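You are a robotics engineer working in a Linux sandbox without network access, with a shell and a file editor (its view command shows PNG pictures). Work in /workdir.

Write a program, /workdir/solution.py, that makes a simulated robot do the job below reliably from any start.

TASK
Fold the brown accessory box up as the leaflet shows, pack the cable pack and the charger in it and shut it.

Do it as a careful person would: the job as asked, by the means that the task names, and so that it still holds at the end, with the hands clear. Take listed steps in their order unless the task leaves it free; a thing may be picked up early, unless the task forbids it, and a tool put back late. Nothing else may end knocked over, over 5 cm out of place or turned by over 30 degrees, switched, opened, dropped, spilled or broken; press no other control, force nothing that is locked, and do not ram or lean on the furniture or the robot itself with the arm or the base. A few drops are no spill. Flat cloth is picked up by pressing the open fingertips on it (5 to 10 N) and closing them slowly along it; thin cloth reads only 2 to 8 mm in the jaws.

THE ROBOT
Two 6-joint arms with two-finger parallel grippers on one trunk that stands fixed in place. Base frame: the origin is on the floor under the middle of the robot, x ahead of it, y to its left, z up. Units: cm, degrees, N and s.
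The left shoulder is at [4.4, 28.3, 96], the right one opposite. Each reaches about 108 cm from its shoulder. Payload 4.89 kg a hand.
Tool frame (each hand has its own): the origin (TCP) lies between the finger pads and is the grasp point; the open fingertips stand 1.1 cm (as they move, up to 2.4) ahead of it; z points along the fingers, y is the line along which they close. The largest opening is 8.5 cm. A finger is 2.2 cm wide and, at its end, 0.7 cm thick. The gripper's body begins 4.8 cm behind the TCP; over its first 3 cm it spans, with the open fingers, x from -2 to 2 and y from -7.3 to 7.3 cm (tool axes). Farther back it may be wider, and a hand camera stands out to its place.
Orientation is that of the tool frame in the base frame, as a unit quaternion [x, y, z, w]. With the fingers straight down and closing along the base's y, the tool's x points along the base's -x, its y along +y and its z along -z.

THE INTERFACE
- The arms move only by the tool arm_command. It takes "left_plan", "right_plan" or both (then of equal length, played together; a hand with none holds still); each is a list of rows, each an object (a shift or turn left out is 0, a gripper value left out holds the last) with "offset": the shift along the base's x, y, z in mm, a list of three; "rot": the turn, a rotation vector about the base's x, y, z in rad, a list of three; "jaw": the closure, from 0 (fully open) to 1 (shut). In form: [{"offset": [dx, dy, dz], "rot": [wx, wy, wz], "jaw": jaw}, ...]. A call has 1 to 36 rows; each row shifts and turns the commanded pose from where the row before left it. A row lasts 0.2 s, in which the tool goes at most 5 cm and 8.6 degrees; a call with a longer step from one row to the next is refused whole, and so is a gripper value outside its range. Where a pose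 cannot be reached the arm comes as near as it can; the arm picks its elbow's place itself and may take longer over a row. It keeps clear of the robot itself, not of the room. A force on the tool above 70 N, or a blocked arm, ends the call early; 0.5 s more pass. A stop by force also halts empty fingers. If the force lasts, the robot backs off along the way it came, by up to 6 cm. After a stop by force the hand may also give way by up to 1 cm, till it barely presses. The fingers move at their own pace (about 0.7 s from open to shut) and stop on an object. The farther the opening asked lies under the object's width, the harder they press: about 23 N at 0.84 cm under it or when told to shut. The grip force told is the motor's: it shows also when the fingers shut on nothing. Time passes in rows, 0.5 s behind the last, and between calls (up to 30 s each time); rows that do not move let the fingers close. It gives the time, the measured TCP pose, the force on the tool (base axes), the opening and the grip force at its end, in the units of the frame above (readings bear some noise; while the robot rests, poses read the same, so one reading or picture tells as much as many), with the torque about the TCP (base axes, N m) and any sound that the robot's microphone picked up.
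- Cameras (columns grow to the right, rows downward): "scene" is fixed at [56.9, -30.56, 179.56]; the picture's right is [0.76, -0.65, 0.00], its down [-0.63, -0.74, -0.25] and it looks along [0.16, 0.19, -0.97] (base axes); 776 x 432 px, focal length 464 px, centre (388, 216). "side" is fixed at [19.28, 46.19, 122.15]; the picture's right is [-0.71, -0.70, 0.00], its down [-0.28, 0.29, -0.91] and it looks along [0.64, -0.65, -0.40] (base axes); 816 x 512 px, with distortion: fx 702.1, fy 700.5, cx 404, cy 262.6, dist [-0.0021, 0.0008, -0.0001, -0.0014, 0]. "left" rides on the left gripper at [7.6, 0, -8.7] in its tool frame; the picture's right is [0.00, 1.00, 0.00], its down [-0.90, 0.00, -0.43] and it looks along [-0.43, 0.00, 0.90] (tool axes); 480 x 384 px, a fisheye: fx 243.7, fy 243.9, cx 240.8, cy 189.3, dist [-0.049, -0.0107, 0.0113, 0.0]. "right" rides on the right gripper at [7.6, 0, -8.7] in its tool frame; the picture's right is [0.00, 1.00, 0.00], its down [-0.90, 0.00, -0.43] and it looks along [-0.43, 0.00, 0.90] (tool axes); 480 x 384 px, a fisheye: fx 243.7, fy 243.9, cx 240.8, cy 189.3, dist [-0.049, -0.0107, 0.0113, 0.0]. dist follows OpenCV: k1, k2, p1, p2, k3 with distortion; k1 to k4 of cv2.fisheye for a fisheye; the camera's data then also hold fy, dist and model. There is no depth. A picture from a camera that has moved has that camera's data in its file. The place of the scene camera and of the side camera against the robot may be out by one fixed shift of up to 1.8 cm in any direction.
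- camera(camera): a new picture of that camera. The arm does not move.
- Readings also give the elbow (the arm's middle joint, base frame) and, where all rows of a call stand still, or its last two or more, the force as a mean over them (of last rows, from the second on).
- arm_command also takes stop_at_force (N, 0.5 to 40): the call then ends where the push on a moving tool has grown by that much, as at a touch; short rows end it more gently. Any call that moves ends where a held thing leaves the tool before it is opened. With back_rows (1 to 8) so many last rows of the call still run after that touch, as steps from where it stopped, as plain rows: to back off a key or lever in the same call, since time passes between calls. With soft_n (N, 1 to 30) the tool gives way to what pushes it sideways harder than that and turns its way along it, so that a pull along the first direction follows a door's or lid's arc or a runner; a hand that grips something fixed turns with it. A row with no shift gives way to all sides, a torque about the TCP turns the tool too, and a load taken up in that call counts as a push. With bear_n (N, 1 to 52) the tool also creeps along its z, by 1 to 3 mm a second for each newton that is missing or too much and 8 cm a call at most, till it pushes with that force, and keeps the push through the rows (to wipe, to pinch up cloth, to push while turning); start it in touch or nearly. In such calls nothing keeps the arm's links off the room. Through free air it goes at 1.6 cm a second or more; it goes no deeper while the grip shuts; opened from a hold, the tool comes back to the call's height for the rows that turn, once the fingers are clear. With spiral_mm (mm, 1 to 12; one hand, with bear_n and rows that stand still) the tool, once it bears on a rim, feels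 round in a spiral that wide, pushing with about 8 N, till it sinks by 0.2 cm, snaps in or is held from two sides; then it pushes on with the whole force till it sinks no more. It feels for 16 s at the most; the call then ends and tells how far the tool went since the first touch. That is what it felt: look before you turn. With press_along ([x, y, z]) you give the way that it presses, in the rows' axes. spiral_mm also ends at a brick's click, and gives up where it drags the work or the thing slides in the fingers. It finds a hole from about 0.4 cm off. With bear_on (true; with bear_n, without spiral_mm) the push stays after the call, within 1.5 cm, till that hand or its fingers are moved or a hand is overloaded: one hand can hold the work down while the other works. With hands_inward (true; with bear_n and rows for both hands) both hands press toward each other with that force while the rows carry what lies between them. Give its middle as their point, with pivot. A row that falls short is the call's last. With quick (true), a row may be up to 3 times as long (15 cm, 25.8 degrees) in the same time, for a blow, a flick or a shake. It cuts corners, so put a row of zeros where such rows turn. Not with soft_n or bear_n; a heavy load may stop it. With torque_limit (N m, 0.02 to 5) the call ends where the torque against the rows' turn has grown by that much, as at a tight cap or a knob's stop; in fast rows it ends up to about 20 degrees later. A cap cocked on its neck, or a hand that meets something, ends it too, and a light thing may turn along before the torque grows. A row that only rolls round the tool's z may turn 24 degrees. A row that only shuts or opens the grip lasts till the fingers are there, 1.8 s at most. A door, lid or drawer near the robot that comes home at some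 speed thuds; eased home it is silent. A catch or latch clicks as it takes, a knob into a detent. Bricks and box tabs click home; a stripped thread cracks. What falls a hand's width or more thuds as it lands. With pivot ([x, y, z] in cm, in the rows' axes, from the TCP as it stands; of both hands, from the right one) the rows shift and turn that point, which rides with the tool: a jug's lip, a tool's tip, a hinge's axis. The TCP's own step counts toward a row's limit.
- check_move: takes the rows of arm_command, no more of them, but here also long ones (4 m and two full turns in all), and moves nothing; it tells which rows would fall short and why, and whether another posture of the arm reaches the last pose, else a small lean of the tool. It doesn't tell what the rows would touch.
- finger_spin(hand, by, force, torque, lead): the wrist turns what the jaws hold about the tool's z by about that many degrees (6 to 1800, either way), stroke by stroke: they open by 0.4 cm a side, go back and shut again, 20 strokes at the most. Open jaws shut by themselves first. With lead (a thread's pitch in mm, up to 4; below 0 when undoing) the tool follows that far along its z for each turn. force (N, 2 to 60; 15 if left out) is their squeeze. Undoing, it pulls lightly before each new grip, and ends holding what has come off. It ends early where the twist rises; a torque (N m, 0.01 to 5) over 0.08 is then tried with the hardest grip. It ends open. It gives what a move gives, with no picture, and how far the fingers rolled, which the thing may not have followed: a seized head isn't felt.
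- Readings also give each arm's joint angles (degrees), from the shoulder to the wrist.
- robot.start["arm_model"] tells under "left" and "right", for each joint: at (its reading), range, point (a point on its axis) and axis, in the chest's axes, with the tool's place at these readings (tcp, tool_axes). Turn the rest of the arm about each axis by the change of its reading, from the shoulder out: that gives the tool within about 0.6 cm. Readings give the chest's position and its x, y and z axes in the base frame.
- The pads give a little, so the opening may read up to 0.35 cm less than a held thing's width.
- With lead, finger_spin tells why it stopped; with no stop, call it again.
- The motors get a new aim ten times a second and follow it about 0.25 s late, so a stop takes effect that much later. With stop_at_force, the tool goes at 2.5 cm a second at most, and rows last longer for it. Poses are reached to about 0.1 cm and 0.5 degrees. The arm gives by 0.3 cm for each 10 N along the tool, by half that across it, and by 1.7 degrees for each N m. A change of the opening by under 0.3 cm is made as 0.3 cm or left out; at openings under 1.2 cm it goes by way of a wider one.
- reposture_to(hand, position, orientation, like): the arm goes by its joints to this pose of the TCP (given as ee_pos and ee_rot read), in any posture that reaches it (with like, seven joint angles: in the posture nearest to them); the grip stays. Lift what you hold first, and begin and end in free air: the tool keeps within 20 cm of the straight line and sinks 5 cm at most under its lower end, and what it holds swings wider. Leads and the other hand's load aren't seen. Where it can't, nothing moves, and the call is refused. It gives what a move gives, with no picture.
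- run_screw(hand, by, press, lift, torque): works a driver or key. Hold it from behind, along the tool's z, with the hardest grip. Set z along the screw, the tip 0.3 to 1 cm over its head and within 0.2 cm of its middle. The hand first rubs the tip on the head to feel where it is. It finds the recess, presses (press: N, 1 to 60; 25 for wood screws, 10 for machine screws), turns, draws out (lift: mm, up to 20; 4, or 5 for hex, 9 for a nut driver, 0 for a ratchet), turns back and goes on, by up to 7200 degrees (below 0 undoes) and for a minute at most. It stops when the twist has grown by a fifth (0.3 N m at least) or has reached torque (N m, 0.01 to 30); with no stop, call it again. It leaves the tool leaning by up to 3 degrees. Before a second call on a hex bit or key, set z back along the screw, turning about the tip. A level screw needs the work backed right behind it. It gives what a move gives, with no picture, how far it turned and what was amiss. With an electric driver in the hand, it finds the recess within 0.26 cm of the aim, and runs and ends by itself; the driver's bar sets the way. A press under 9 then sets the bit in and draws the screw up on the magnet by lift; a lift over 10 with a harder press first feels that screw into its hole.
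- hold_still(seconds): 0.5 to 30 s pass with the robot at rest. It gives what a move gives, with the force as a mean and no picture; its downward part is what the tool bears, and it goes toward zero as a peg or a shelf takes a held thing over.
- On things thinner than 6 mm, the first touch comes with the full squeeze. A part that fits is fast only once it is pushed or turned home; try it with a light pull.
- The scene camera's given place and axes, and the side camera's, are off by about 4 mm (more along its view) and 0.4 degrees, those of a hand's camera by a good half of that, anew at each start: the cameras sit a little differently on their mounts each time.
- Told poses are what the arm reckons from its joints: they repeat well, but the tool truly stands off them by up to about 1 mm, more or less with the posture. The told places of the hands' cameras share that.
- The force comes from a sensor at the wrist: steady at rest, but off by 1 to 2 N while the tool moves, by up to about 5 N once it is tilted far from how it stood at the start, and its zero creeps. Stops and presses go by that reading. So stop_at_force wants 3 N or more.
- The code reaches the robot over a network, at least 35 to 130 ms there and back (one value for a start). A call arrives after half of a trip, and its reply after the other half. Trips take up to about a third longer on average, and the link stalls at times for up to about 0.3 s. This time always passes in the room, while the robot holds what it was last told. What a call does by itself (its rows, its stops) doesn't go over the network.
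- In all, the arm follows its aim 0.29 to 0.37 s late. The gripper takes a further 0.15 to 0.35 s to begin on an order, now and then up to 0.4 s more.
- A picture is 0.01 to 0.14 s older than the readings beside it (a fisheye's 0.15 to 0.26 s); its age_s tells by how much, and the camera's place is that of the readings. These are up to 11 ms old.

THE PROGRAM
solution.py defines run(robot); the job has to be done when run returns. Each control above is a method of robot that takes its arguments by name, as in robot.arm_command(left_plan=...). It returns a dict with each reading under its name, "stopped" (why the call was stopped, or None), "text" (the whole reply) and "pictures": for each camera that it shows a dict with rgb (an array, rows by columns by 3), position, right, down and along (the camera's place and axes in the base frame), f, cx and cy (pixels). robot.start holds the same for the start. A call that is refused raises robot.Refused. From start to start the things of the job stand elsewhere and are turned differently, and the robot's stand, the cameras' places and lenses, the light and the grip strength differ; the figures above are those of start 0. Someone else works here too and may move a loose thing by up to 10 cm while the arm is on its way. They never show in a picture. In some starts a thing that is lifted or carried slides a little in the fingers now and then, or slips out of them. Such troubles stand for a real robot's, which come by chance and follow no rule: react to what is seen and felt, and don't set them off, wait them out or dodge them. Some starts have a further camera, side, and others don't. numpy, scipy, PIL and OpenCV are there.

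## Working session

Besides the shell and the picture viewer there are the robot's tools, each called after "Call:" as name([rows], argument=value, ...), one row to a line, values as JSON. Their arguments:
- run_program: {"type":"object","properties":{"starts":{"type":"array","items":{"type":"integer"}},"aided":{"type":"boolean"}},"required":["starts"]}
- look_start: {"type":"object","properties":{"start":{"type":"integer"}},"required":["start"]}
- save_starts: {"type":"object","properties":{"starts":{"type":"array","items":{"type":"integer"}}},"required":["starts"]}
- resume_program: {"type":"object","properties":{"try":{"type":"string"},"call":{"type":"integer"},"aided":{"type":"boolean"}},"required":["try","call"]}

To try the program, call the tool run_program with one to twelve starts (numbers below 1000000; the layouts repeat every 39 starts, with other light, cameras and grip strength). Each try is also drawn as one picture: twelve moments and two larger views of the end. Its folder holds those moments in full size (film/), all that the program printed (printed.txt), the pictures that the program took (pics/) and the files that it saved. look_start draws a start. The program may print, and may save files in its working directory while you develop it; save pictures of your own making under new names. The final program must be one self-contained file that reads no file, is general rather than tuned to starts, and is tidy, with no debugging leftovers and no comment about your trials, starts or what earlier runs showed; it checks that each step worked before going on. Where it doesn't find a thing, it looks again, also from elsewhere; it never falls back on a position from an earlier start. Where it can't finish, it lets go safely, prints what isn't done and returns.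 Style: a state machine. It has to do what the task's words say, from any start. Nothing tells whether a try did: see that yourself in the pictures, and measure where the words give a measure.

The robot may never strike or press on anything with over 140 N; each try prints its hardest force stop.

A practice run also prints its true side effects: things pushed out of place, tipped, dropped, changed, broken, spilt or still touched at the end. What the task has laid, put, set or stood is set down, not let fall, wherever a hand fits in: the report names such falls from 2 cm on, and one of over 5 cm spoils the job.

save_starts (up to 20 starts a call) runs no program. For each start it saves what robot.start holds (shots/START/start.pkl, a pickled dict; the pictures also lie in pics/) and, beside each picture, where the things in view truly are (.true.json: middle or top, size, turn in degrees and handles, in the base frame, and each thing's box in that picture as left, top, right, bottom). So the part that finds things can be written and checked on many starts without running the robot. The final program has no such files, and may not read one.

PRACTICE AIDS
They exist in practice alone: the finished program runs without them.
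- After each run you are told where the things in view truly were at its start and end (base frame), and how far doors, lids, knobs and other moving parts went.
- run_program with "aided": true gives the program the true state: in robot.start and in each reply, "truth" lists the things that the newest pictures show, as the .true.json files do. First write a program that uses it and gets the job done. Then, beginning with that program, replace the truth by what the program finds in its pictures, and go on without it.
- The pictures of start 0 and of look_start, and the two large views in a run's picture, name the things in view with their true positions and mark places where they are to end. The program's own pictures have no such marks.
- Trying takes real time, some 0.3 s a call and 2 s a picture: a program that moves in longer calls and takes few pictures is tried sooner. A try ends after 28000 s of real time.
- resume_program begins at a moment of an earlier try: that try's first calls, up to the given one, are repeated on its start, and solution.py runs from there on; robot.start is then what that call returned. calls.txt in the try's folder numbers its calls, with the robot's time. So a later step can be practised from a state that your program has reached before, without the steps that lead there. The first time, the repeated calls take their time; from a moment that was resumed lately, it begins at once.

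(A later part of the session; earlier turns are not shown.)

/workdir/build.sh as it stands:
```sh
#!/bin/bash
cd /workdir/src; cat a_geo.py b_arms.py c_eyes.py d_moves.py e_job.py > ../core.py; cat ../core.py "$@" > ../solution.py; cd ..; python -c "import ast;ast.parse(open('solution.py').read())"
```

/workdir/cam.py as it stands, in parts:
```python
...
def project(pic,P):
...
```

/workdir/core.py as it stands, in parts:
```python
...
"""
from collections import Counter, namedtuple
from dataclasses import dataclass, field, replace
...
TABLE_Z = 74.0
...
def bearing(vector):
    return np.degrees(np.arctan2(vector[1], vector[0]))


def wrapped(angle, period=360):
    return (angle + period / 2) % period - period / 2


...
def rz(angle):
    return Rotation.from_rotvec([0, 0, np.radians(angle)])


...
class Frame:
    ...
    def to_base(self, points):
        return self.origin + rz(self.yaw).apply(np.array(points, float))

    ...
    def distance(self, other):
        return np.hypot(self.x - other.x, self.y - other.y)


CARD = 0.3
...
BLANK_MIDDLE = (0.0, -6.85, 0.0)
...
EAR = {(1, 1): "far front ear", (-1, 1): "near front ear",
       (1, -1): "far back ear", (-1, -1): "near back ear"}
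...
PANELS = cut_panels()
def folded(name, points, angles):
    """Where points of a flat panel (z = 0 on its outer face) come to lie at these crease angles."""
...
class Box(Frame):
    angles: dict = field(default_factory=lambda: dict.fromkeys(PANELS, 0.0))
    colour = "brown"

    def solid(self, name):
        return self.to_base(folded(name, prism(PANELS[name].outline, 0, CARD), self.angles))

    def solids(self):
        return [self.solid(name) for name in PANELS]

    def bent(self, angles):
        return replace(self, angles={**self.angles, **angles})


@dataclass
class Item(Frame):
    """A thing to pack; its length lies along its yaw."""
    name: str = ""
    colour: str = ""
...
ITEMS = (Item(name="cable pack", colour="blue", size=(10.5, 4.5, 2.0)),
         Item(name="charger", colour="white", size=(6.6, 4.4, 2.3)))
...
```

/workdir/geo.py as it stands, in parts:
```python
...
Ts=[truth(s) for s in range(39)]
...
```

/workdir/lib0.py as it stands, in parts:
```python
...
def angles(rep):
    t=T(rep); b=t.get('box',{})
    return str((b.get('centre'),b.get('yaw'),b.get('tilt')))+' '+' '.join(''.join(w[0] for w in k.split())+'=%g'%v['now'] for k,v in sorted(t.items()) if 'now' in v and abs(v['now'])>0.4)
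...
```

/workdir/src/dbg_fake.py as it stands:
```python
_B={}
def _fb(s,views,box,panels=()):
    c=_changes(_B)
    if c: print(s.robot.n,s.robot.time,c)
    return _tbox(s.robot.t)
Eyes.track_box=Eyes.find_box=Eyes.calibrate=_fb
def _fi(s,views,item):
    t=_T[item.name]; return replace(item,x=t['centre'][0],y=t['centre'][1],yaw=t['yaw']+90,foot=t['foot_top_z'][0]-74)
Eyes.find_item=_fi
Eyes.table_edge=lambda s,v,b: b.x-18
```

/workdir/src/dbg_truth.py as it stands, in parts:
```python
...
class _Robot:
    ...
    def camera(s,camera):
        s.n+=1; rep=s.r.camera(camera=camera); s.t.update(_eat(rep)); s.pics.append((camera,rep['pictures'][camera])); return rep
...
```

View /workdir/runs/038_start13/film.png

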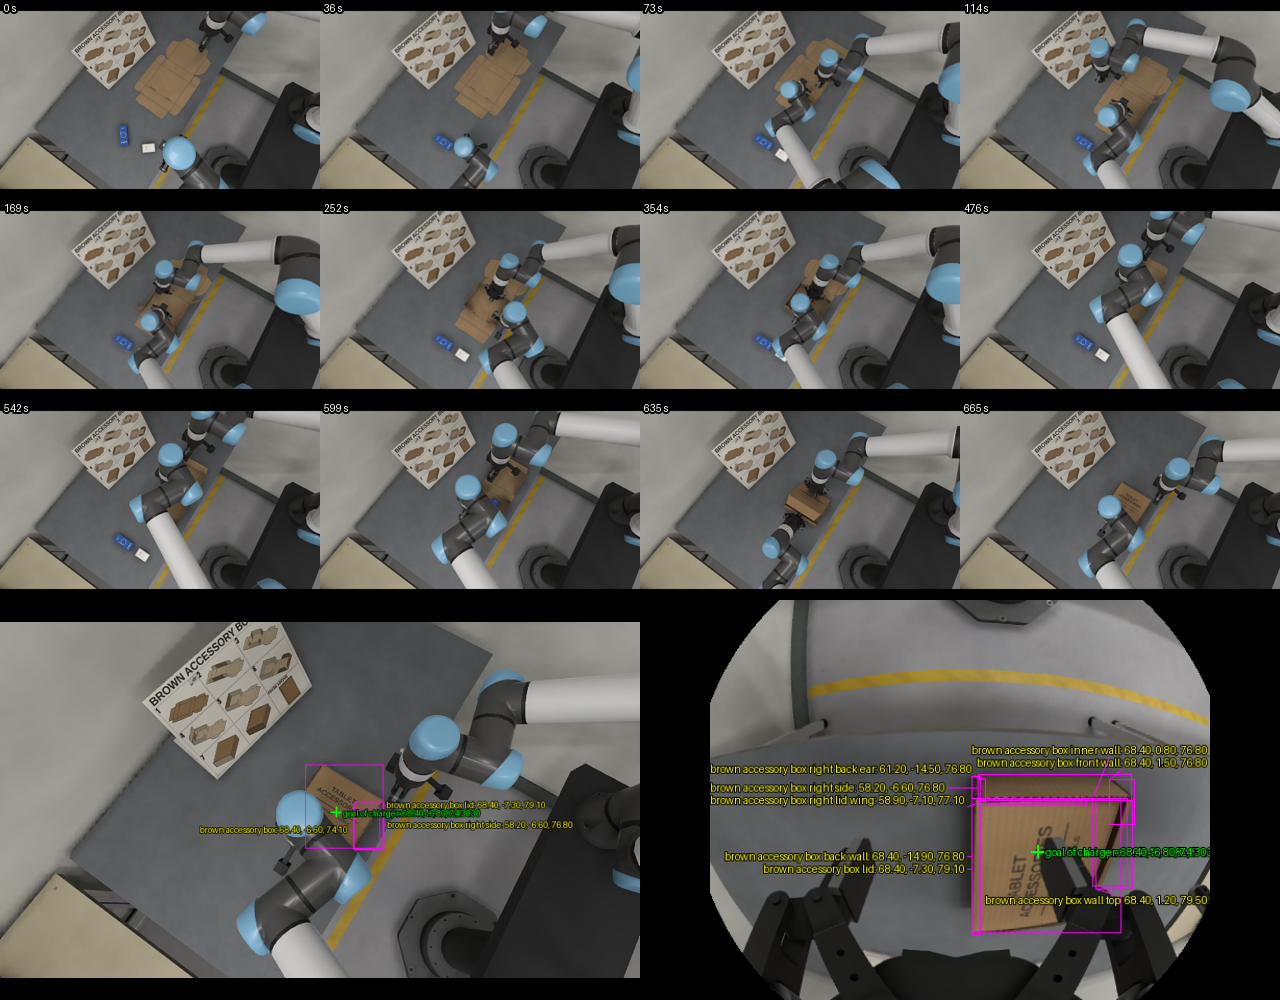

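```bash
cd /workdir && tail -22 runs/038_start13/log.txt | cut -c1-190; ls runs/038_start13/*.pkl | wc -l; cat cam.py
```

```text
75 596.3 carry/sight/travel  L(4.2,-0.3,10.0) F0,-1,-0 w8.5 rF0,1,-1  
77 599.2 pack/look/overlook  L(2.5,10.5,21.0) F0,-1,0 w8.5 R(2.5,-10.5,21.0) F1,0,-1 w8.5  
81 603.0 shut/hold/hold  L(0.0,7.0,10.0) F0,-2,0 w0.0 R(0.0,-34.9,10.1) F4,1,-3 w2.0  
82 604.1 shut/hold/hold  L(0.0,7.0,7.4) F0,-2,1 w0.0 rF4,0,-3  
83 605.8 shut/hold/hold  L(-0.0,7.0,6.3) F-1,-2,33 w0.0 rF4,0,-3  
87 607.0 shut/loosen_lid/travel  lF-1,-2,32 R(-0.0,-34.9,10.1) F4,0,-3 w2.0  
88 608.8 shut/loosen_lid  lF0,-2,33 R(-0.1,-35.0,1.6) F4,0,-3 w2.0  
89 616.4 shut/loosen_lid  lF-0,-2,33 R(-0.0,-7.3,20.3) F2,-1,-1 w2.0 lid=47 flap=62 nbe=88 cha=(72.7,-6.7,75.4,90.0,0) 
90 619.0 <module>/shut/loosen_lid  lF0,-2,32 rF2,-1,-1  
91 622.7 shut/loosen_lid  lF-0,-2,33 R(0.0,-23.3,22.4) F4,-0,-4 w2.0 lid=20 flap=59 nbe=86 
95 625.1 shut/raise_lid  lF-0,-2,33 R(-0.0,-35.6,4.1) F4,-1,-3 w2.0 back=20 
96 630.3 shut/raise_lid  lF-0,-2,33 R(-0.0,-9.8,18.0) F4,-1,-3 w2.0 back=58 lid=41 cha=(72.7,-6.7,75.5,90.0,0) 
97 634.8 shut/raise_lid  lF-0,-2,34 R(0.0,-5.1,8.8) F3,-2,-0 w2.0 back=90 lid=51 flap=58 fbe=90 nbe=90 
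101 636.4 shut/tuck_lid  L(-0.3,7.0,7.3) F0,-2,-0 w0.0 rF1,-1,-0 cha=(72.7,-6.7,75.4,90.0,0) 
102 639.0 shut/tuck_lid  L(0.0,5.2,16.5) F0,-1,1 w0.0 rF1,-1,0  
103 640.9 shut/tuck_lid  L(-0.0,7.0,14.0) F0,-1,1 w0.0 rF2,-1,-1  
104 646.5 shut/tuck_lid  L(-0.0,7.9,5.7) F1,-1,0 w0.0 R(0.1,-3.9,6.6) F0,-0,3 w2.0 back=87 lid=84 flap=92 fbe=89 nw=98 nbe=89 box=(68.4,-6.6,-180.0,0) cab=(65.8,-6.9,75.3,0.0,0) cha=(72.6,-6
105 648.4 shut/tuck_lid  L(-0.0,9.9,6.0) F0,-2,0 w0.0 R(0.0,-3.8,6.2) F0,-1,2 w2.0 lid=87 flap=91 fbe=90 nbe=90 
106 650.1 shut/tuck_lid  lF-0,-2,0 R(0.0,-3.7,5.4) F1,3,5 w2.0 back=88 lid=95 flap=85 fw=94 
107 655.7 <module>/shut/tuck_lid  lF0,-2,0 rF0,0,7 cha=(72.6,-6.9,75.4,90.0,0) 
108 661.0 shut/look/overlook  L(2.5,10.5,21.0) F-0,0,0 w8.5 R(2.6,-10.5,21.0) F1,1,-2 w8.5  
112 664.7 shut/look/overlook  L(-0.0,14.0,14.0) F-0,-1,0 w8.5 R(-12.0,-10.0,14.0) F1,0,-1 w8.5  
18
import numpy as np, cv2
def project(pic,P):
    P=np.asarray(P,float); d=P-np.asarray(pic['position'])
    x=d@np.asarray(pic['right']);y=d@np.asarray(pic['down']);z=d@np.asarray(pic['along'])
    fx=pic['f'];fy=pic.get('fy',fx);k=pic.get('dist')
    if pic.get('model')=='fisheye':
        r=np.hypot(x,y)+1e-9;t=np.arctan2(r,z);t2=t*t
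        s=t*(1+t2*(k[0]+t2*(k[1]+t2*(k[2]+t2*k[3]))))/r
        a,b=x*s,y*s
    else:
        z=np.maximum(z,1e-3);a,b=x/z,y/z
        if k is not None:
            r2=a*a+b*b;g=1+r2*(k[0]+r2*(k[1]+r2*k[4]))
            a,b=a*g+2*k[2]*a*b+k[3]*(r2+2*a*a),b*g+k[2]*(r2+2*b*b)+2*k[3]*a*b
    return np.stack([pic['cx']+fx*a,pic['cy']+fy*b],-1)
def rect(pic,c,a,z=74.3,res=20,U=(-18,18),V=(-36,23)):
    u,v=np.meshgrid(np.arange(U[0],U[1],1/res),np.arange(V[1],V[0],-1/res))
    P=np.stack([c[0]+np.cos(a)*u-np.sin(a)*v,c[1]+np.sin(a)*u+np.cos(a)*v,u*0+z],-1)
    q=(project(pic,P)-0.5).astype(np.float32)
    return cv2.remap(pic['rgb'],q[...,0],q[...,1],cv2.INTER_CUBIC)
```

```bash
cd /workdir && cat > showlooks.py <<'EOF'
import pickle,sys,numpy as np,cv2
rows=[]
for f in sys.argv[1:]:
    L=pickle.load(open(f,'rb')); ims=[p['rgb'] for n,p in L['pics'] if n!='scene']
    rows+=ims
while len(rows)%4: rows.append(rows[0]*0)
im=np.vstack([np.hstack(rows[i:i+4]) for i in range(0,len(rows),4)])
cv2.imwrite('/tmp/m.png',im[...,::-1])
EOF
python showlooks.py runs/036_start13/look{004,012,091,135}.pkl runs/038_start13/look{040,111}.pkl; python - <<'EOF'
import pickle
L=pickle.load(open('/workdir/runs/036_start13/look004.pkl','rb'))
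for n,p in L['pics']: print(n,{k:v for k,v in p.items() if k!='rgb'})
EOF
```

```text
left {'position': array([ 58.43,  24.91, 121.03]), 'right': array([2.e-03, 1.e+00, 3.e-04]), 'down': array([ 0.9026, -0.002 ,  0.4306]), 'along': array([ 4.306e-01, -7.000e-04, -9.026e-01]), 'f': 243.7, 'cx': 240.8, 'cy': 189.3, 'fy': 243.9, 'dist': array([-0.049 , -0.0107,  0.0113,  0.    ]), 'model': 'fisheye', 'age_s': 0.204}
right {'position': array([ 58.36, -35.06, 121.19]), 'right': array([-4.e-04,  1.e+00, -7.e-04]), 'down': array([9.025e-01, 7.000e-04, 4.307e-01]), 'along': array([ 4.307e-01, -4.000e-04, -9.025e-01]), 'f': 243.7, 'cx': 240.8, 'cy': 189.3, 'fy': 243.9, 'dist': array([-0.049 , -0.0107,  0.0113,  0.    ]), 'model': 'fisheye', 'age_s': 0.244}
scene {'position': array([ 57.01,  17.8 , 176.09]), 'right': array([-0.8359, -0.5488,  0.    ]), 'down': array([-0.5259,  0.801 , -0.2862]), 'along': array([ 0.1571, -0.2392, -0.9582]), 'f': 443.7, 'cx': 388.0, 'cy': 216.0, 'age_s': 0.066}
```

View /tmp/m.png

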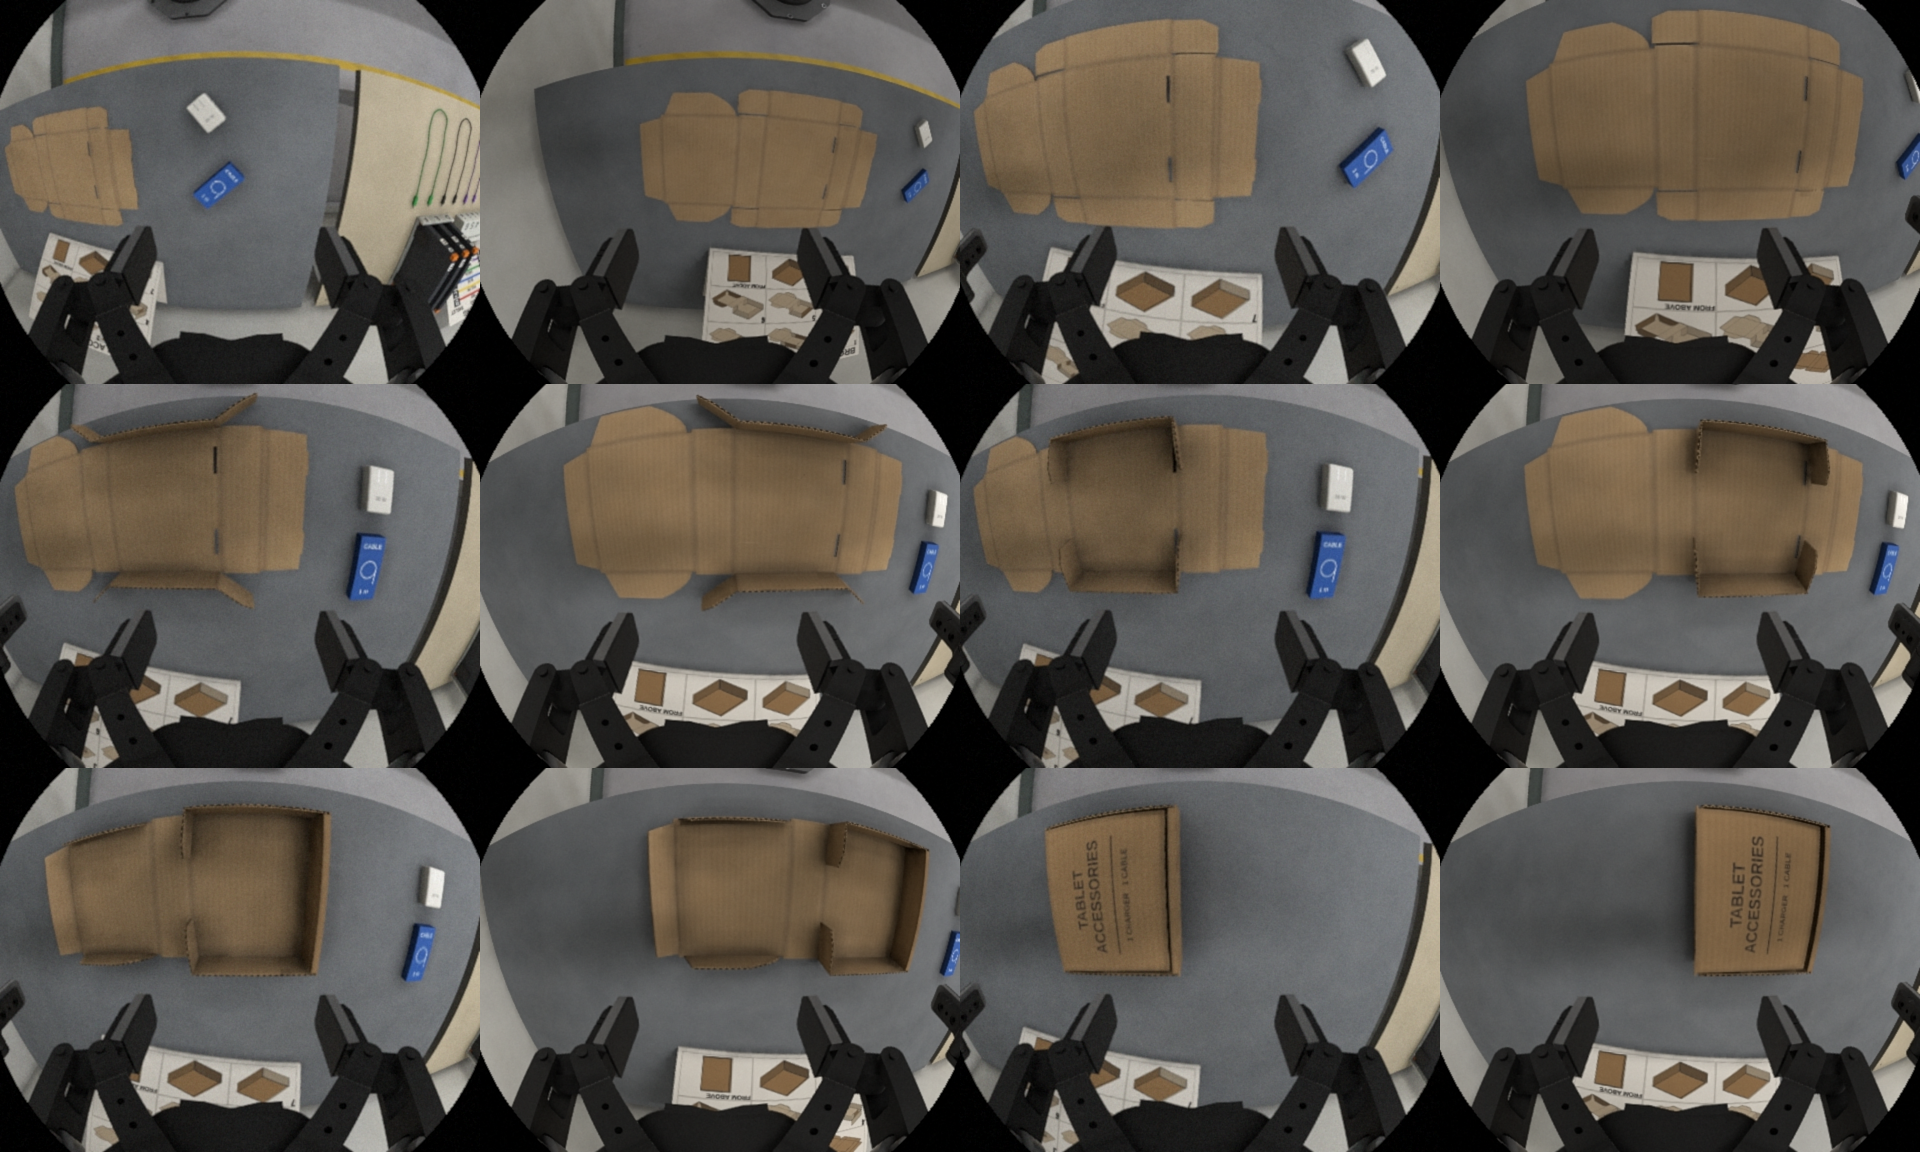

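```bash
cd /workdir && cat > t2.py <<'EOF'
import pickle,numpy as np,cv2
from cam import project
from geo import Ts
T=[]
for s in range(39):
    st=pickle.load(open(f'shots/{s}/start.pkl','rb')); p=st['pictures']['left']
    q=project(p,Ts[s]['charger']['centre']); im=cv2.getRectSubPix(p['rgb'],(96,96),(float(q[0]),float(q[1])))
    im=cv2.resize(im,None,fx=1.5,fy=1.5,interpolation=cv2.INTER_CUBIC); cv2.putText(im,str(s),(2,12),0,.45,(255,0,0),1); T.append(im)
T.append(T[0]*0)
cv2.imwrite('/tmp/m.png',np.vstack([np.hstack(T[i:i+10]) for i in range(0,40,10)])[...,::-1])
print(Ts[0]['charger'],Ts[0]['cable pack'])
print({tuple(Ts[s]['charger']['size']) for s in range(39)},{tuple(Ts[s]['cable pack']['size']) for s in range(39)})
print({k for s in range(39) for k in Ts[s]})
P=np.array([Ts[s][k]['centre'] for s in range(39) for k in('charger','cable pack')]);print(P.min(0),P.max(0))
EOF
python t2.py
```

```text
{'name': 'charger', 'centre': [70.9, 13.4, 75.1], 'size': [4.4, 6.6, 2.3], 'yaw': 25.0, 'tilt': 0, 'foot_top_z': [74.0, 76.3], 'box': [165, 187, 210, 225]} {'name': 'cable pack', 'centre': [85.7, 13.0, 75.0], 'size': [4.5, 10.5, 2.0], 'yaw': -83.0, 'tilt': 0, 'foot_top_z': [74.0, 76.0], 'box': [177, 243, 210, 288]}
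{(4.4, 6.6, 2.3)} {(4.5, 10.5, 2.0)}
{'brown accessory box', 'left front ear', 'right lid wing', 'right front ear', 'left side', 'lid', 'inside', 'cable pack', 'charger', 'back wall', 'front wall', 'right back ear', 'wall top', 'left lid wing', 'right side', 'left back ear', 'inner wall', 'leaflet', 'lid flap'}
[56.  -4.7 75. ] [98.6 33.1 75.1]
```

View /tmp/m.png

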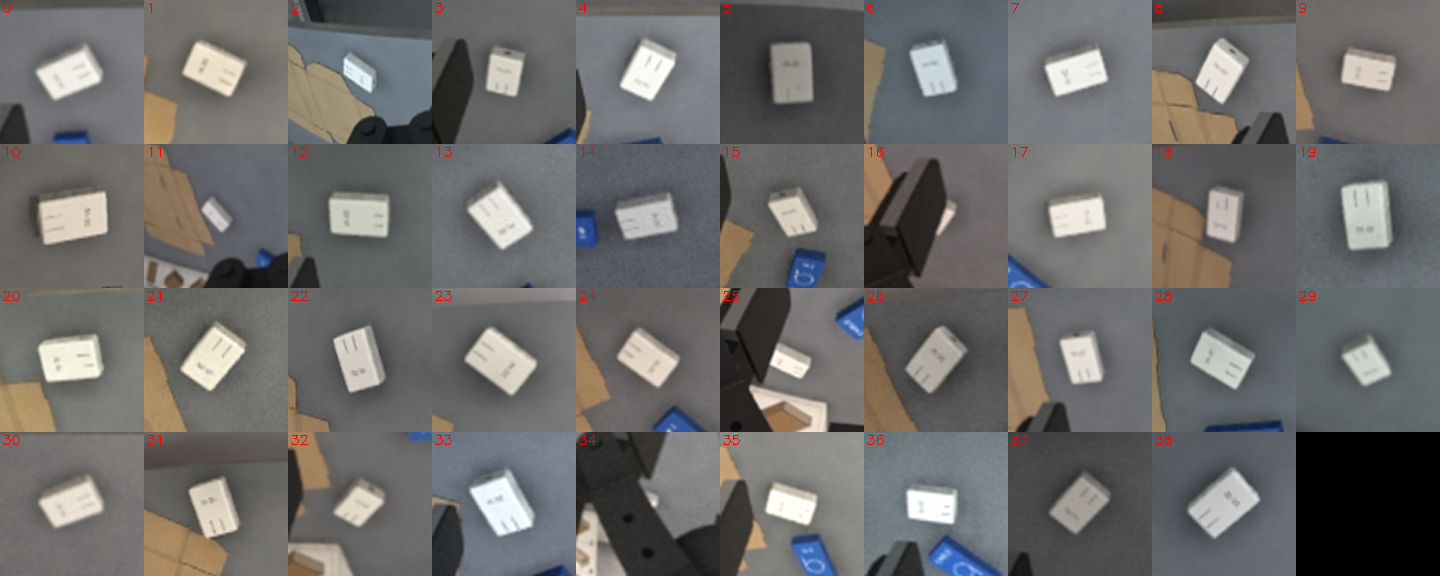

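```bash
cd /workdir && cat > src/c_eyes.py <<'EOF'
# ------------------------------------------------------------------------------------- vision

class Plan:
    """A raster over the table; rows run along x and columns along y."""

    def __init__(self, centre, half_size, step):
        self.low, self.step = np.subtract(centre[:2], half_size), step
        self.shape = tuple(int(2 * half / step) + 1 for half in half_size)

    def points(self, height):
        xy = self.low + self.step * np.moveaxis(np.indices(self.shape), 0, -1)
        return np.dstack([xy, np.full(self.shape, TABLE_Z + height)])

    def cells(self, points):
        return (points[..., :2] - self.low) / self.step

    def fill(self, clouds):
        """The union of the convex hulls of these sets of points."""
        mask = np.zeros(self.shape, np.uint8)
        for cloud in clouds:
            corners = np.round(16 * self.cells(cloud)[:, ::-1]).astype(np.int32)
            cv2.fillConvexPoly(mask, cv2.convexHull(corners), 1, shift=4)
        return mask


class View:
    """A picture as maps whose steps do not depend on the light, with its camera.

    The mount is the camera's shift and turn, in its own axes, from where it is said to be."""

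    def __init__(self, name, picture, mount):
        self.name, self.picture, self.mount = name, picture, mount
        self.axes = np.array([picture["right"], picture["down"], picture["along"]])
        self.colour = np.log(cv2.GaussianBlur(picture["rgb"].astype(np.float32), (0, 0), 0.7) + 10)
        light = self.colour.mean(axis=2)
        self.white = self.colour.min(axis=2)
        self.blue = self.colour[..., 2] - self.colour[..., 0]
        grey = np.percentile(self.blue[light > np.median(light)], 75)
        self.brown = np.clip((grey - self.blue) / 0.55, -0.2, 1.2)
        steps = [ndimage.gaussian_filter(np.square(step), 1.2) for step in np.gradient(light)]
        self.rough = np.sqrt(sum(steps))

    @property
    def position(self):
        return self.picture["position"] + self.mount[:3] @ self.axes

    def project(self, points):
        axes = Rotation.from_rotvec(np.radians(self.mount[3:])).as_matrix() @ self.axes
        local = (points - self.position) @ axes.T
        flat, depth = local[..., :2], local[..., 2:]
        if self.picture.get("model") == "fisheye":
            radius = np.linalg.norm(flat, axis=-1, keepdims=True) + 1e-9
            angle = np.minimum(np.arctan2(radius, depth), 1.5)
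            flat = flat * angle * np.polyval([*self.picture["dist"][::-1], 1], angle ** 2) / radius
        else:
            flat = flat / np.maximum(depth, 1e-3)
        focal = (self.picture["f"], self.picture.get("fy", self.picture["f"]))
        return flat * focal + (self.picture["cx"] - 0.5, self.picture["cy"] - 0.5)

    def shows(self, pixels):
        size = np.array(self.brown.shape[::-1])
        inside = np.all((pixels > 2) & (pixels < size - 3), axis=-1)
        if self.picture.get("model") == "fisheye":
            inside &= np.linalg.norm(pixels - size / 2, axis=-1) < size[0] / 2
        return inside

    @staticmethod
    def sample(image, pixels):
        return ndimage.map_coordinates(image, [pixels[..., 1], pixels[..., 0]], order=1, mode="nearest")

    def shadow(self, points):
        """The places on the table that these points hide."""
        eye = self.position
        return eye + (points - eye) * (eye[2] - TABLE_Z) / np.maximum(eye[2] - points[:, 2:], 3)

    def outline(self, box):
        """Places along the box's outline in this picture.

        Gives each as weights of the box's corners, as a pixel, with its outward normal and its panel."""
        solids = box.solids()
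        corners, shadows = np.concatenate(solids), [self.shadow(solid) for solid in solids]
        edges, first = [], 0
        for index, shadow in enumerate(shadows):
            hull = first + cv2.convexHull(shadow[:, :2].astype(np.float32), returnPoints=False).ravel()
            for begin, end in zip(hull, np.roll(hull, -1)):
                count = round(np.linalg.norm(corners[end] - corners[begin]) / 0.5)
                edges += [(begin, end, index, step, count) for step in range(count)]
            first += len(shadow)
        begin, end, panel, step, count = np.array(edges).T
        part, unit = ((step + 0.5) / count)[:, None], np.eye(len(corners))
        weights = (1 - part) * unit[begin] + part * unit[end]
        points = weights @ corners
        onward = points + 0.01 * (corners[end] - corners[begin])
        pixels, shadow = self.project(points), self.shadow(points)
        plan = Plan(box.to_base(BLANK_MIDDLE), (36, 36), 0.125)
        beyond = shadow[:, :2] + 0.4 * square_to(self.shadow(onward) - shadow)
        free = self.shows(pixels) & (ndimage.map_coordinates(plan.fill(shadows), plan.cells(beyond).T, order=0) == 0)
        normals = -square_to(self.project(onward) - pixels)
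        return Outline(weights[free], pixels[free], normals[free], np.array(list(PANELS))[panel[free]])

    def contrast(self, outline, shifts=(0.0,)):
        """How much browner the picture is inside the outline than outside, for each outward shift."""
        def brown(offset):
            away = (np.array(shifts) + offset)[:, None]
            return self.sample(self.brown, outline.pixels[:, None] + outline.normals[:, None] * away)

        return brown(-1.5) - brown(1.5)

    def edges_near(self, box, reach):
        """The outline, moved on to the card's edges that lie within reach pixels of it."""
        outline, shifts = self.outline(box), np.arange(-reach, reach + 0.1, 0.25)
        contrast = ndimage.gaussian_filter1d(self.contrast(outline, shifts), 2, mode="nearest")
        shift = shifts[contrast.argmax(axis=1)]
        found = (contrast.max(axis=1) > 0.3) & (abs(shift) < reach)
        outline = outline._replace(pixels=outline.pixels + shift[:, None] * outline.normals)
        return Outline(*(values[found] for values in outline))


Outline = namedtuple("Outline", "weights pixels normals panels")


def square_to(vectors):
    normals = vectors[:, [1, 0]] * (1, -1)
    return normals / (np.linalg.norm(normals, axis=1, keepdims=True) + 1e-12)


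def support(views, box):
    """The part of the box's outline that lies on an edge of the card."""
    found = np.concatenate([view.contrast(view.outline(box)) > 0.3 for view in views])
    return found.sum() / max(len(found), 50)


def fit_box(views, box, reaches, tune_mounts=False):
    """Fits the box's place and the angles of its bent panels to the card's outline in the pictures."""
    bent = [name for name in PANELS if box.angles[name] and name not in ("top", "inner")]
    mounts = list({view.name: view.mount for view in views}.values()) if tune_mounts else []
    begin = values = np.concatenate([[box.x, box.y, box.yaw], [box.angles[name] for name in bent], *mounts])
    stiffness = np.array([0, 0, 0] + [0.3] * len(bent) + [3.0] * 6 * len(mounts))

    def apply(values):
        for mount, value in zip(mounts, values[3 + len(bent):].reshape(-1, 6)):
            mount[:] = value
        return Box(*values[:3], {**box.angles, **dict(zip(bent, values[3:]))})

    def misses(values, targets):
        corners = np.concatenate(apply(values).solids())
        return np.concatenate([((view.project(target.weights @ corners) - target.pixels) * target.normals).sum(axis=1)
                               for view, target in zip(views, targets)])

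    for reach in reaches:
        targets = [view.edges_near(apply(values), reach) for view in views]
        miss = misses(values, targets)
        slopes = np.array([(misses(values + nudge, targets) - miss) / 0.01 for nudge in 0.01 * np.eye(len(values))])
        change = np.zeros(len(values))
        for scale in np.geomspace(reach, reach / 5, 6):
            weighted = slopes / (1 + ((miss + change @ slopes) / scale) ** 2)
            change = np.linalg.solve(weighted @ slopes.T + np.diag(stiffness ** 2 + 0.1),
                                     stiffness ** 2 * (begin - values) - weighted @ miss)
        values = values + change
    return apply(values)


def search_box(views, box, turns):
    """Slides the box's outline over the whole table at each of these turns and keeps the best match."""
    plan, stencil = Plan((76, -12), (36, 56), 0.5), Plan(box.to_base(BLANK_MIDDLE), (34, 34), 0.5)
    maps = []
    for view in views:
        brown = np.clip(view.sample(view.brown, view.project(plan.points(CARD))), 0, 1)
        maps.append(ndimage.gaussian_filter(brown, 1) - ndimage.gaussian_filter(brown, 5))
    matches = []
    for turn in turns:
        turned = box.placed(box.to_base(BLANK_MIDDLE), box.yaw + turn)
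        masks = [stencil.fill(map(view.shadow, turned.solids())).astype(np.float32) for view in views]
        score = sum(cv2.filter2D(edges, -1, mask, borderType=cv2.BORDER_CONSTANT) for edges, mask in zip(maps, masks))
        cell = np.unravel_index(score.argmax(), score.shape)
        matches.append((score.max(), box.placed(plan.low + plan.step * np.array(cell), turned.yaw)))
    return fit_box(views, max(matches, key=lambda match: match[0])[1], (12, 8, 5, 3, 3))


def measure_panel(views, box, name):
    """Finds a panel's angle by the outline that it gives and by the rough look of its cut edge."""
    panel = PANELS[name]
    corners = np.array(panel.outline)
    out = (corners - panel.hinge) @ panel.outward
    rim = np.linspace(*[(u, v, CARD / 2) for u, v in corners[out > out.max() - 0.01]], 12)
    kin = [name, panel.parent] + [other for other in PANELS if PANELS[other].parent == name]

    def score(angle):
        bent, total = box.bent({name: angle}), 0.0
        for view in views:
            outline = view.outline(bent)
            total += np.sum(np.clip(view.contrast(outline)[np.isin(outline.panels, kin)], 0, 0.8) - 0.3)
            if angle > 30:
                rough = view.sample(view.rough, view.project(box.to_base(folded(name, rim, bent.angles))))
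                total += np.sum(np.tanh(rough / 0.15) - 0.3)
        return total

    low, high = (-72, 130) if name in EAR.values() else (0, 121)
    rough_guess = max(range(low, high, 3), key=score)
    angle = max(range(max(low, rough_guess - 2), rough_guess + 3), key=score)
    return box.bent({name: float(angle) if abs(angle) > 4 else 0.0})


def find_item(view, item, plan):
    """The patch of the item's colour that is most like its top in shape, or None."""
    image = view.sample(getattr(view, item.colour), view.project(plan.points(item.foot + item.size[2])))
    length, width, _ = item.size
    matches = []
    for level in np.arange(np.percentile(image, 5), image.max(), 0.04):
        contours = cv2.findContours((image > level).astype(np.uint8), cv2.RETR_LIST, cv2.CHAIN_APPROX_SIMPLE)[0]
        for contour in contours:
            area = -cv2.contourArea(contour, True) * plan.step ** 2
            if not 0.7 < area / (length * width) < 1.4:
                continue
            corners = plan.low + plan.step * cv2.boxPoints(cv2.minAreaRect(contour))[:, ::-1]
            short, long = sorted((corners[1] - corners[0], corners[2] - corners[1]), key=np.linalg.norm)
            sizes = np.linalg.norm([long, short], axis=1)
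            misfit = abs(sizes + plan.step - (length, width)).sum() + 5 * (1 - area / sizes.prod())
            if misfit < 2:
                matches.append((misfit, replace(item, x=corners[:, 0].mean(), y=corners[:, 1].mean(), yaw=bearing(long))))
    steady = [match for match in matches if sum(match[1].distance(other) < 1 for _, other in matches) >= 4]
    return min(steady, key=lambda match: match[0])[1] if steady else None


class Eyes:
    def __init__(self, robot):
        self.robot = robot
        self.mounts = defaultdict(lambda: np.zeros(6))

    def take(self, *names):
        return [View(name, self.robot.camera(camera=name)["pictures"][name], self.mounts[name]) for name in names]


EOF
python - <<'EOF'
p='/workdir/src/a_geo.py'; s=open(p).read()
s=s.replace("import Counter, namedtuple","import Counter, defaultdict, namedtuple")
s=s.replace('''        return replace(self, angles={**self.angles, **angles})
''','''        return replace(self, angles={**self.angles, **angles})

    def placed(self, middle, yaw):
        """The box with the middle of its blank at this place."""
        x, y = middle[:2] - rz(yaw).apply(BLANK_MIDDLE)[:2]
        return replace(self, x=x, y=y, yaw=yaw)
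''').replace('''    colour = "brown"
''','')
open(p,'w').write(s)
EOF
./build.sh dbg_truth.py dbg_fake.py
cat > p1.py <<'EOF'
import pickle,sys,time
from core import *
from geo import Ts
P=pickle.load(open('poses.pkl','rb'))
for s in range(39):
    st=pickle.load(open(f'shots/{s}/start.pkl','rb')); t=time.time()
    V=[View(n,st['pictures'][n],np.zeros(6)) for n in('left','right','scene')]
    b=search_box(V[:2],Box(75,-10),range(0,360,4))
    o=f'{s} d=({b.x-P[s][0][0]:.2f},{b.y-P[s][0][1]:.2f},{wrapped(b.yaw-np.degrees(P[s][1])):.1f}) sup={support(V[:2],b):.2f}'
    for it in ITEMS:
        T=Ts[s][it.name]; o+=' |'
        for v in V:
            f=find_item(v,it,Plan((76,8),(32,45),0.15))
            o+=' --' if f is None else f" {np.hypot(f.x-T['centre'][0],f.y-T['centre'][1]):.1f}/{wrapped(f.yaw-T['yaw']-90,180):.0f}"
    print(o,f'{time.time()-t:.1f}s')
EOF
python p1.py
```

```text
0 d=(0.13,-0.24,0.0) sup=0.76 | -- -- 1.2/-0 | 0.1/-1 0.6/0 1.5/0 2.0s
1 d=(-0.30,-0.01,0.2) sup=0.70 | 1.3/-0 -- 0.9/-0 | 0.6/-0 0.4/-1 1.2/-0 1.6s
2 d=(-0.11,-0.04,0.2) sup=0.77 | -- -- 0.5/0 | 0.5/1 0.4/0 0.5/-0 1.1s
3 d=(0.02,0.24,-0.1) sup=0.69 | -- -- 0.5/0 | 0.4/1 0.9/1 0.6/0 1.1s
4 d=(-0.08,0.26,-0.1) sup=0.66 | -- -- 0.8/0 | 0.4/0 0.5/0 1.2/-0 1.6s
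5 d=(0.08,-0.05,0.2) sup=0.84 | 0.3/0 -- 0.7/-0 | 0.0/0 -- 1.2/0 1.6s
6 d=(-0.24,-0.05,0.2) sup=0.74 | -- -- 0.9/1 | 0.6/-0 0.4/0 0.9/-0 2.5s
7 d=(-0.26,-0.03,-0.1) sup=0.82 | -- -- 0.4/1 | 0.5/-1 0.7/-1 0.2/-1 2.2s
8 d=(0.04,-0.17,0.2) sup=0.69 | -- -- 0.9/0 | 0.2/-0 0.3/1 0.7/0 1.1s
9 d=(-0.12,0.29,0.1) sup=0.77 | -- -- 0.4/0 | 0.6/1 0.7/-1 0.4/-0 1.2s
10 d=(0.07,-0.08,-0.0) sup=0.74 | -- -- 0.2/-0 | 0.2/1 0.1/0 0.4/-0 1.3s
11 d=(-0.16,0.44,-0.1) sup=0.86 | -- 0.6/1 1.1/0 | 1.4/-1 0.8/-1 1.2/-0 1.2s
12 d=(-0.06,0.22,0.0) sup=0.79 | -- -- 0.4/0 | 0.4/2 0.2/-0 0.5/0 1.2s
13 d=(-0.10,-0.39,0.1) sup=0.89 | -- -- 0.8/0 | 0.3/-1 -- 0.7/-0 1.2s
14 d=(-0.08,0.03,-0.2) sup=0.78 | -- -- 1.4/0 | 0.1/0 0.8/-1 1.1/0 1.4s
15 d=(0.04,0.21,0.2) sup=0.71 | -- -- 1.5/0 | 0.9/-1 0.8/1 1.3/-1 1.3s
16 d=(-0.21,0.13,-0.1) sup=0.81 | 1.0/0 -- 1.3/-0 | -- 0.3/1 0.9/0 1.2s
17 d=(0.18,-0.09,-0.1) sup=0.89 | 0.6/-0 -- 0.7/0 | 0.3/-0 0.7/-0 1.1/0 1.4s
18 d=(-0.20,0.27,0.1) sup=0.85 | 0.8/-0 -- 1.1/0 | 0.6/1 0.6/1 1.1/0 1.1s
19 d=(-0.01,0.03,-0.1) sup=0.91 | 0.5/1 -- 1.0/0 | 0.3/-1 -- 0.9/-1 1.3s
20 d=(-0.07,-0.21,-0.1) sup=0.80 | 0.7/-1 -- 1.7/-0 | 0.4/-0 0.3/-1 1.8/0 1.1s
21 d=(-0.18,-0.20,0.2) sup=0.86 | -- -- 1.1/-0 | 0.5/-1 -- 0.9/-0 1.2s
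22 d=(0.34,-0.12,0.4) sup=0.74 | 0.8/0 -- 1.2/0 | 0.3/-0 0.6/0 1.1/-0 1.1s
23 d=(0.12,-0.11,-0.2) sup=0.82 | 0.5/0 -- 0.7/-2 | 0.1/1 0.1/-1 1.2/0 1.2s
24 d=(-0.46,0.21,-0.1) sup=0.88 | 0.8/0 2.1/0 0.4/0 | 0.5/0 0.5/0 0.5/-0 1.2s
25 d=(0.19,-0.25,0.0) sup=0.74 | -- -- 1.8/-0 | 0.2/-1 0.8/-0 1.6/-0 1.2s
26 d=(0.05,0.19,-0.0) sup=0.88 | 0.6/0 -- 1.1/-0 | 0.5/3 0.6/-0 0.8/1 1.2s
27 d=(-0.14,0.15,0.4) sup=0.70 | 1.5/0 -- 1.1/-0 | 0.8/-0 0.7/0 1.1/-0 1.4s
28 d=(-0.03,-0.12,0.3) sup=0.91 | -- -- 1.5/-0 | 0.3/-1 0.1/-1 1.5/0 1.3s
29 d=(0.01,-0.07,0.3) sup=0.86 | -- -- 0.6/-0 | 0.0/-0 0.6/0 1.1/-1 1.4s
30 d=(-0.14,-0.73,-0.3) sup=0.61 | -- -- 1.1/-1 | 0.5/-1 0.7/0 0.9/-1 1.3s
31 d=(0.10,-0.06,-0.7) sup=0.61 | 0.2/0 -- 0.9/-0 | 0.4/0 0.1/0 0.5/0 1.5s
32 d=(0.02,0.02,-0.1) sup=0.84 | 0.4/0 -- -- | 0.4/0 0.1/-1 1.0/-0 1.1s
33 d=(-0.12,-0.15,-0.3) sup=0.78 | -- -- -- | 0.3/-0 0.6/-0 0.8/-0 1.2s
34 d=(-0.11,0.02,0.1) sup=0.66 | -- -- 1.4/1 | -- -- 1.6/0 1.3s
35 d=(-0.38,0.17,-0.0) sup=0.80 | -- -- 0.9/0 | 0.2/-0 1.0/-0 0.8/-0 1.3s
36 d=(0.04,-0.12,-0.2) sup=0.92 | 0.5/-0 -- 1.0/-0 | 0.3/-0 0.3/-1 0.9/-1 1.2s
37 d=(-0.06,-0.02,-0.0) sup=0.88 | 1.0/-1 -- 0.2/-1 | 0.4/-0 0.2/-2 0.3/-2 1.2s
38 d=(0.11,0.39,-0.1) sup=0.79 | -- -- 0.7/1 | 0.2/-0 0.9/-1 0.6/1 1.2s
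```

```bash
cd /workdir && cat > p2.py <<'EOF'
import pickle,sys,time
from core import *
from geo import Ts
T=[]
for s in (0,2,3,4,6,7,10,12,13,14):
    st=pickle.load(open(f'shots/{s}/start.pkl','rb'))
    v=View('left',st['pictures']['left'],np.zeros(6)); pl=Plan(Ts[s]['cable pack']['centre'],(9,9),.15)
    q=v.project(pl.points(2.0)); im=v.sample(v.blue,q); rgb=np.dstack([v.sample(v.picture['rgb'][...,i],q) for i in range(3)])
    T.append(np.vstack([rgb,np.dstack([np.clip(im*120+80,0,255)]*3)]))
cv2.imwrite('/tmp/m.png',np.hstack(T)[...,::-1])
EOF
python p2.py
```

```text
[ WARN:0@0.824] global loadsave.cpp:1063 imwrite_ Unsupported depth image for selected encoder is fallbacked to CV_8U.
```

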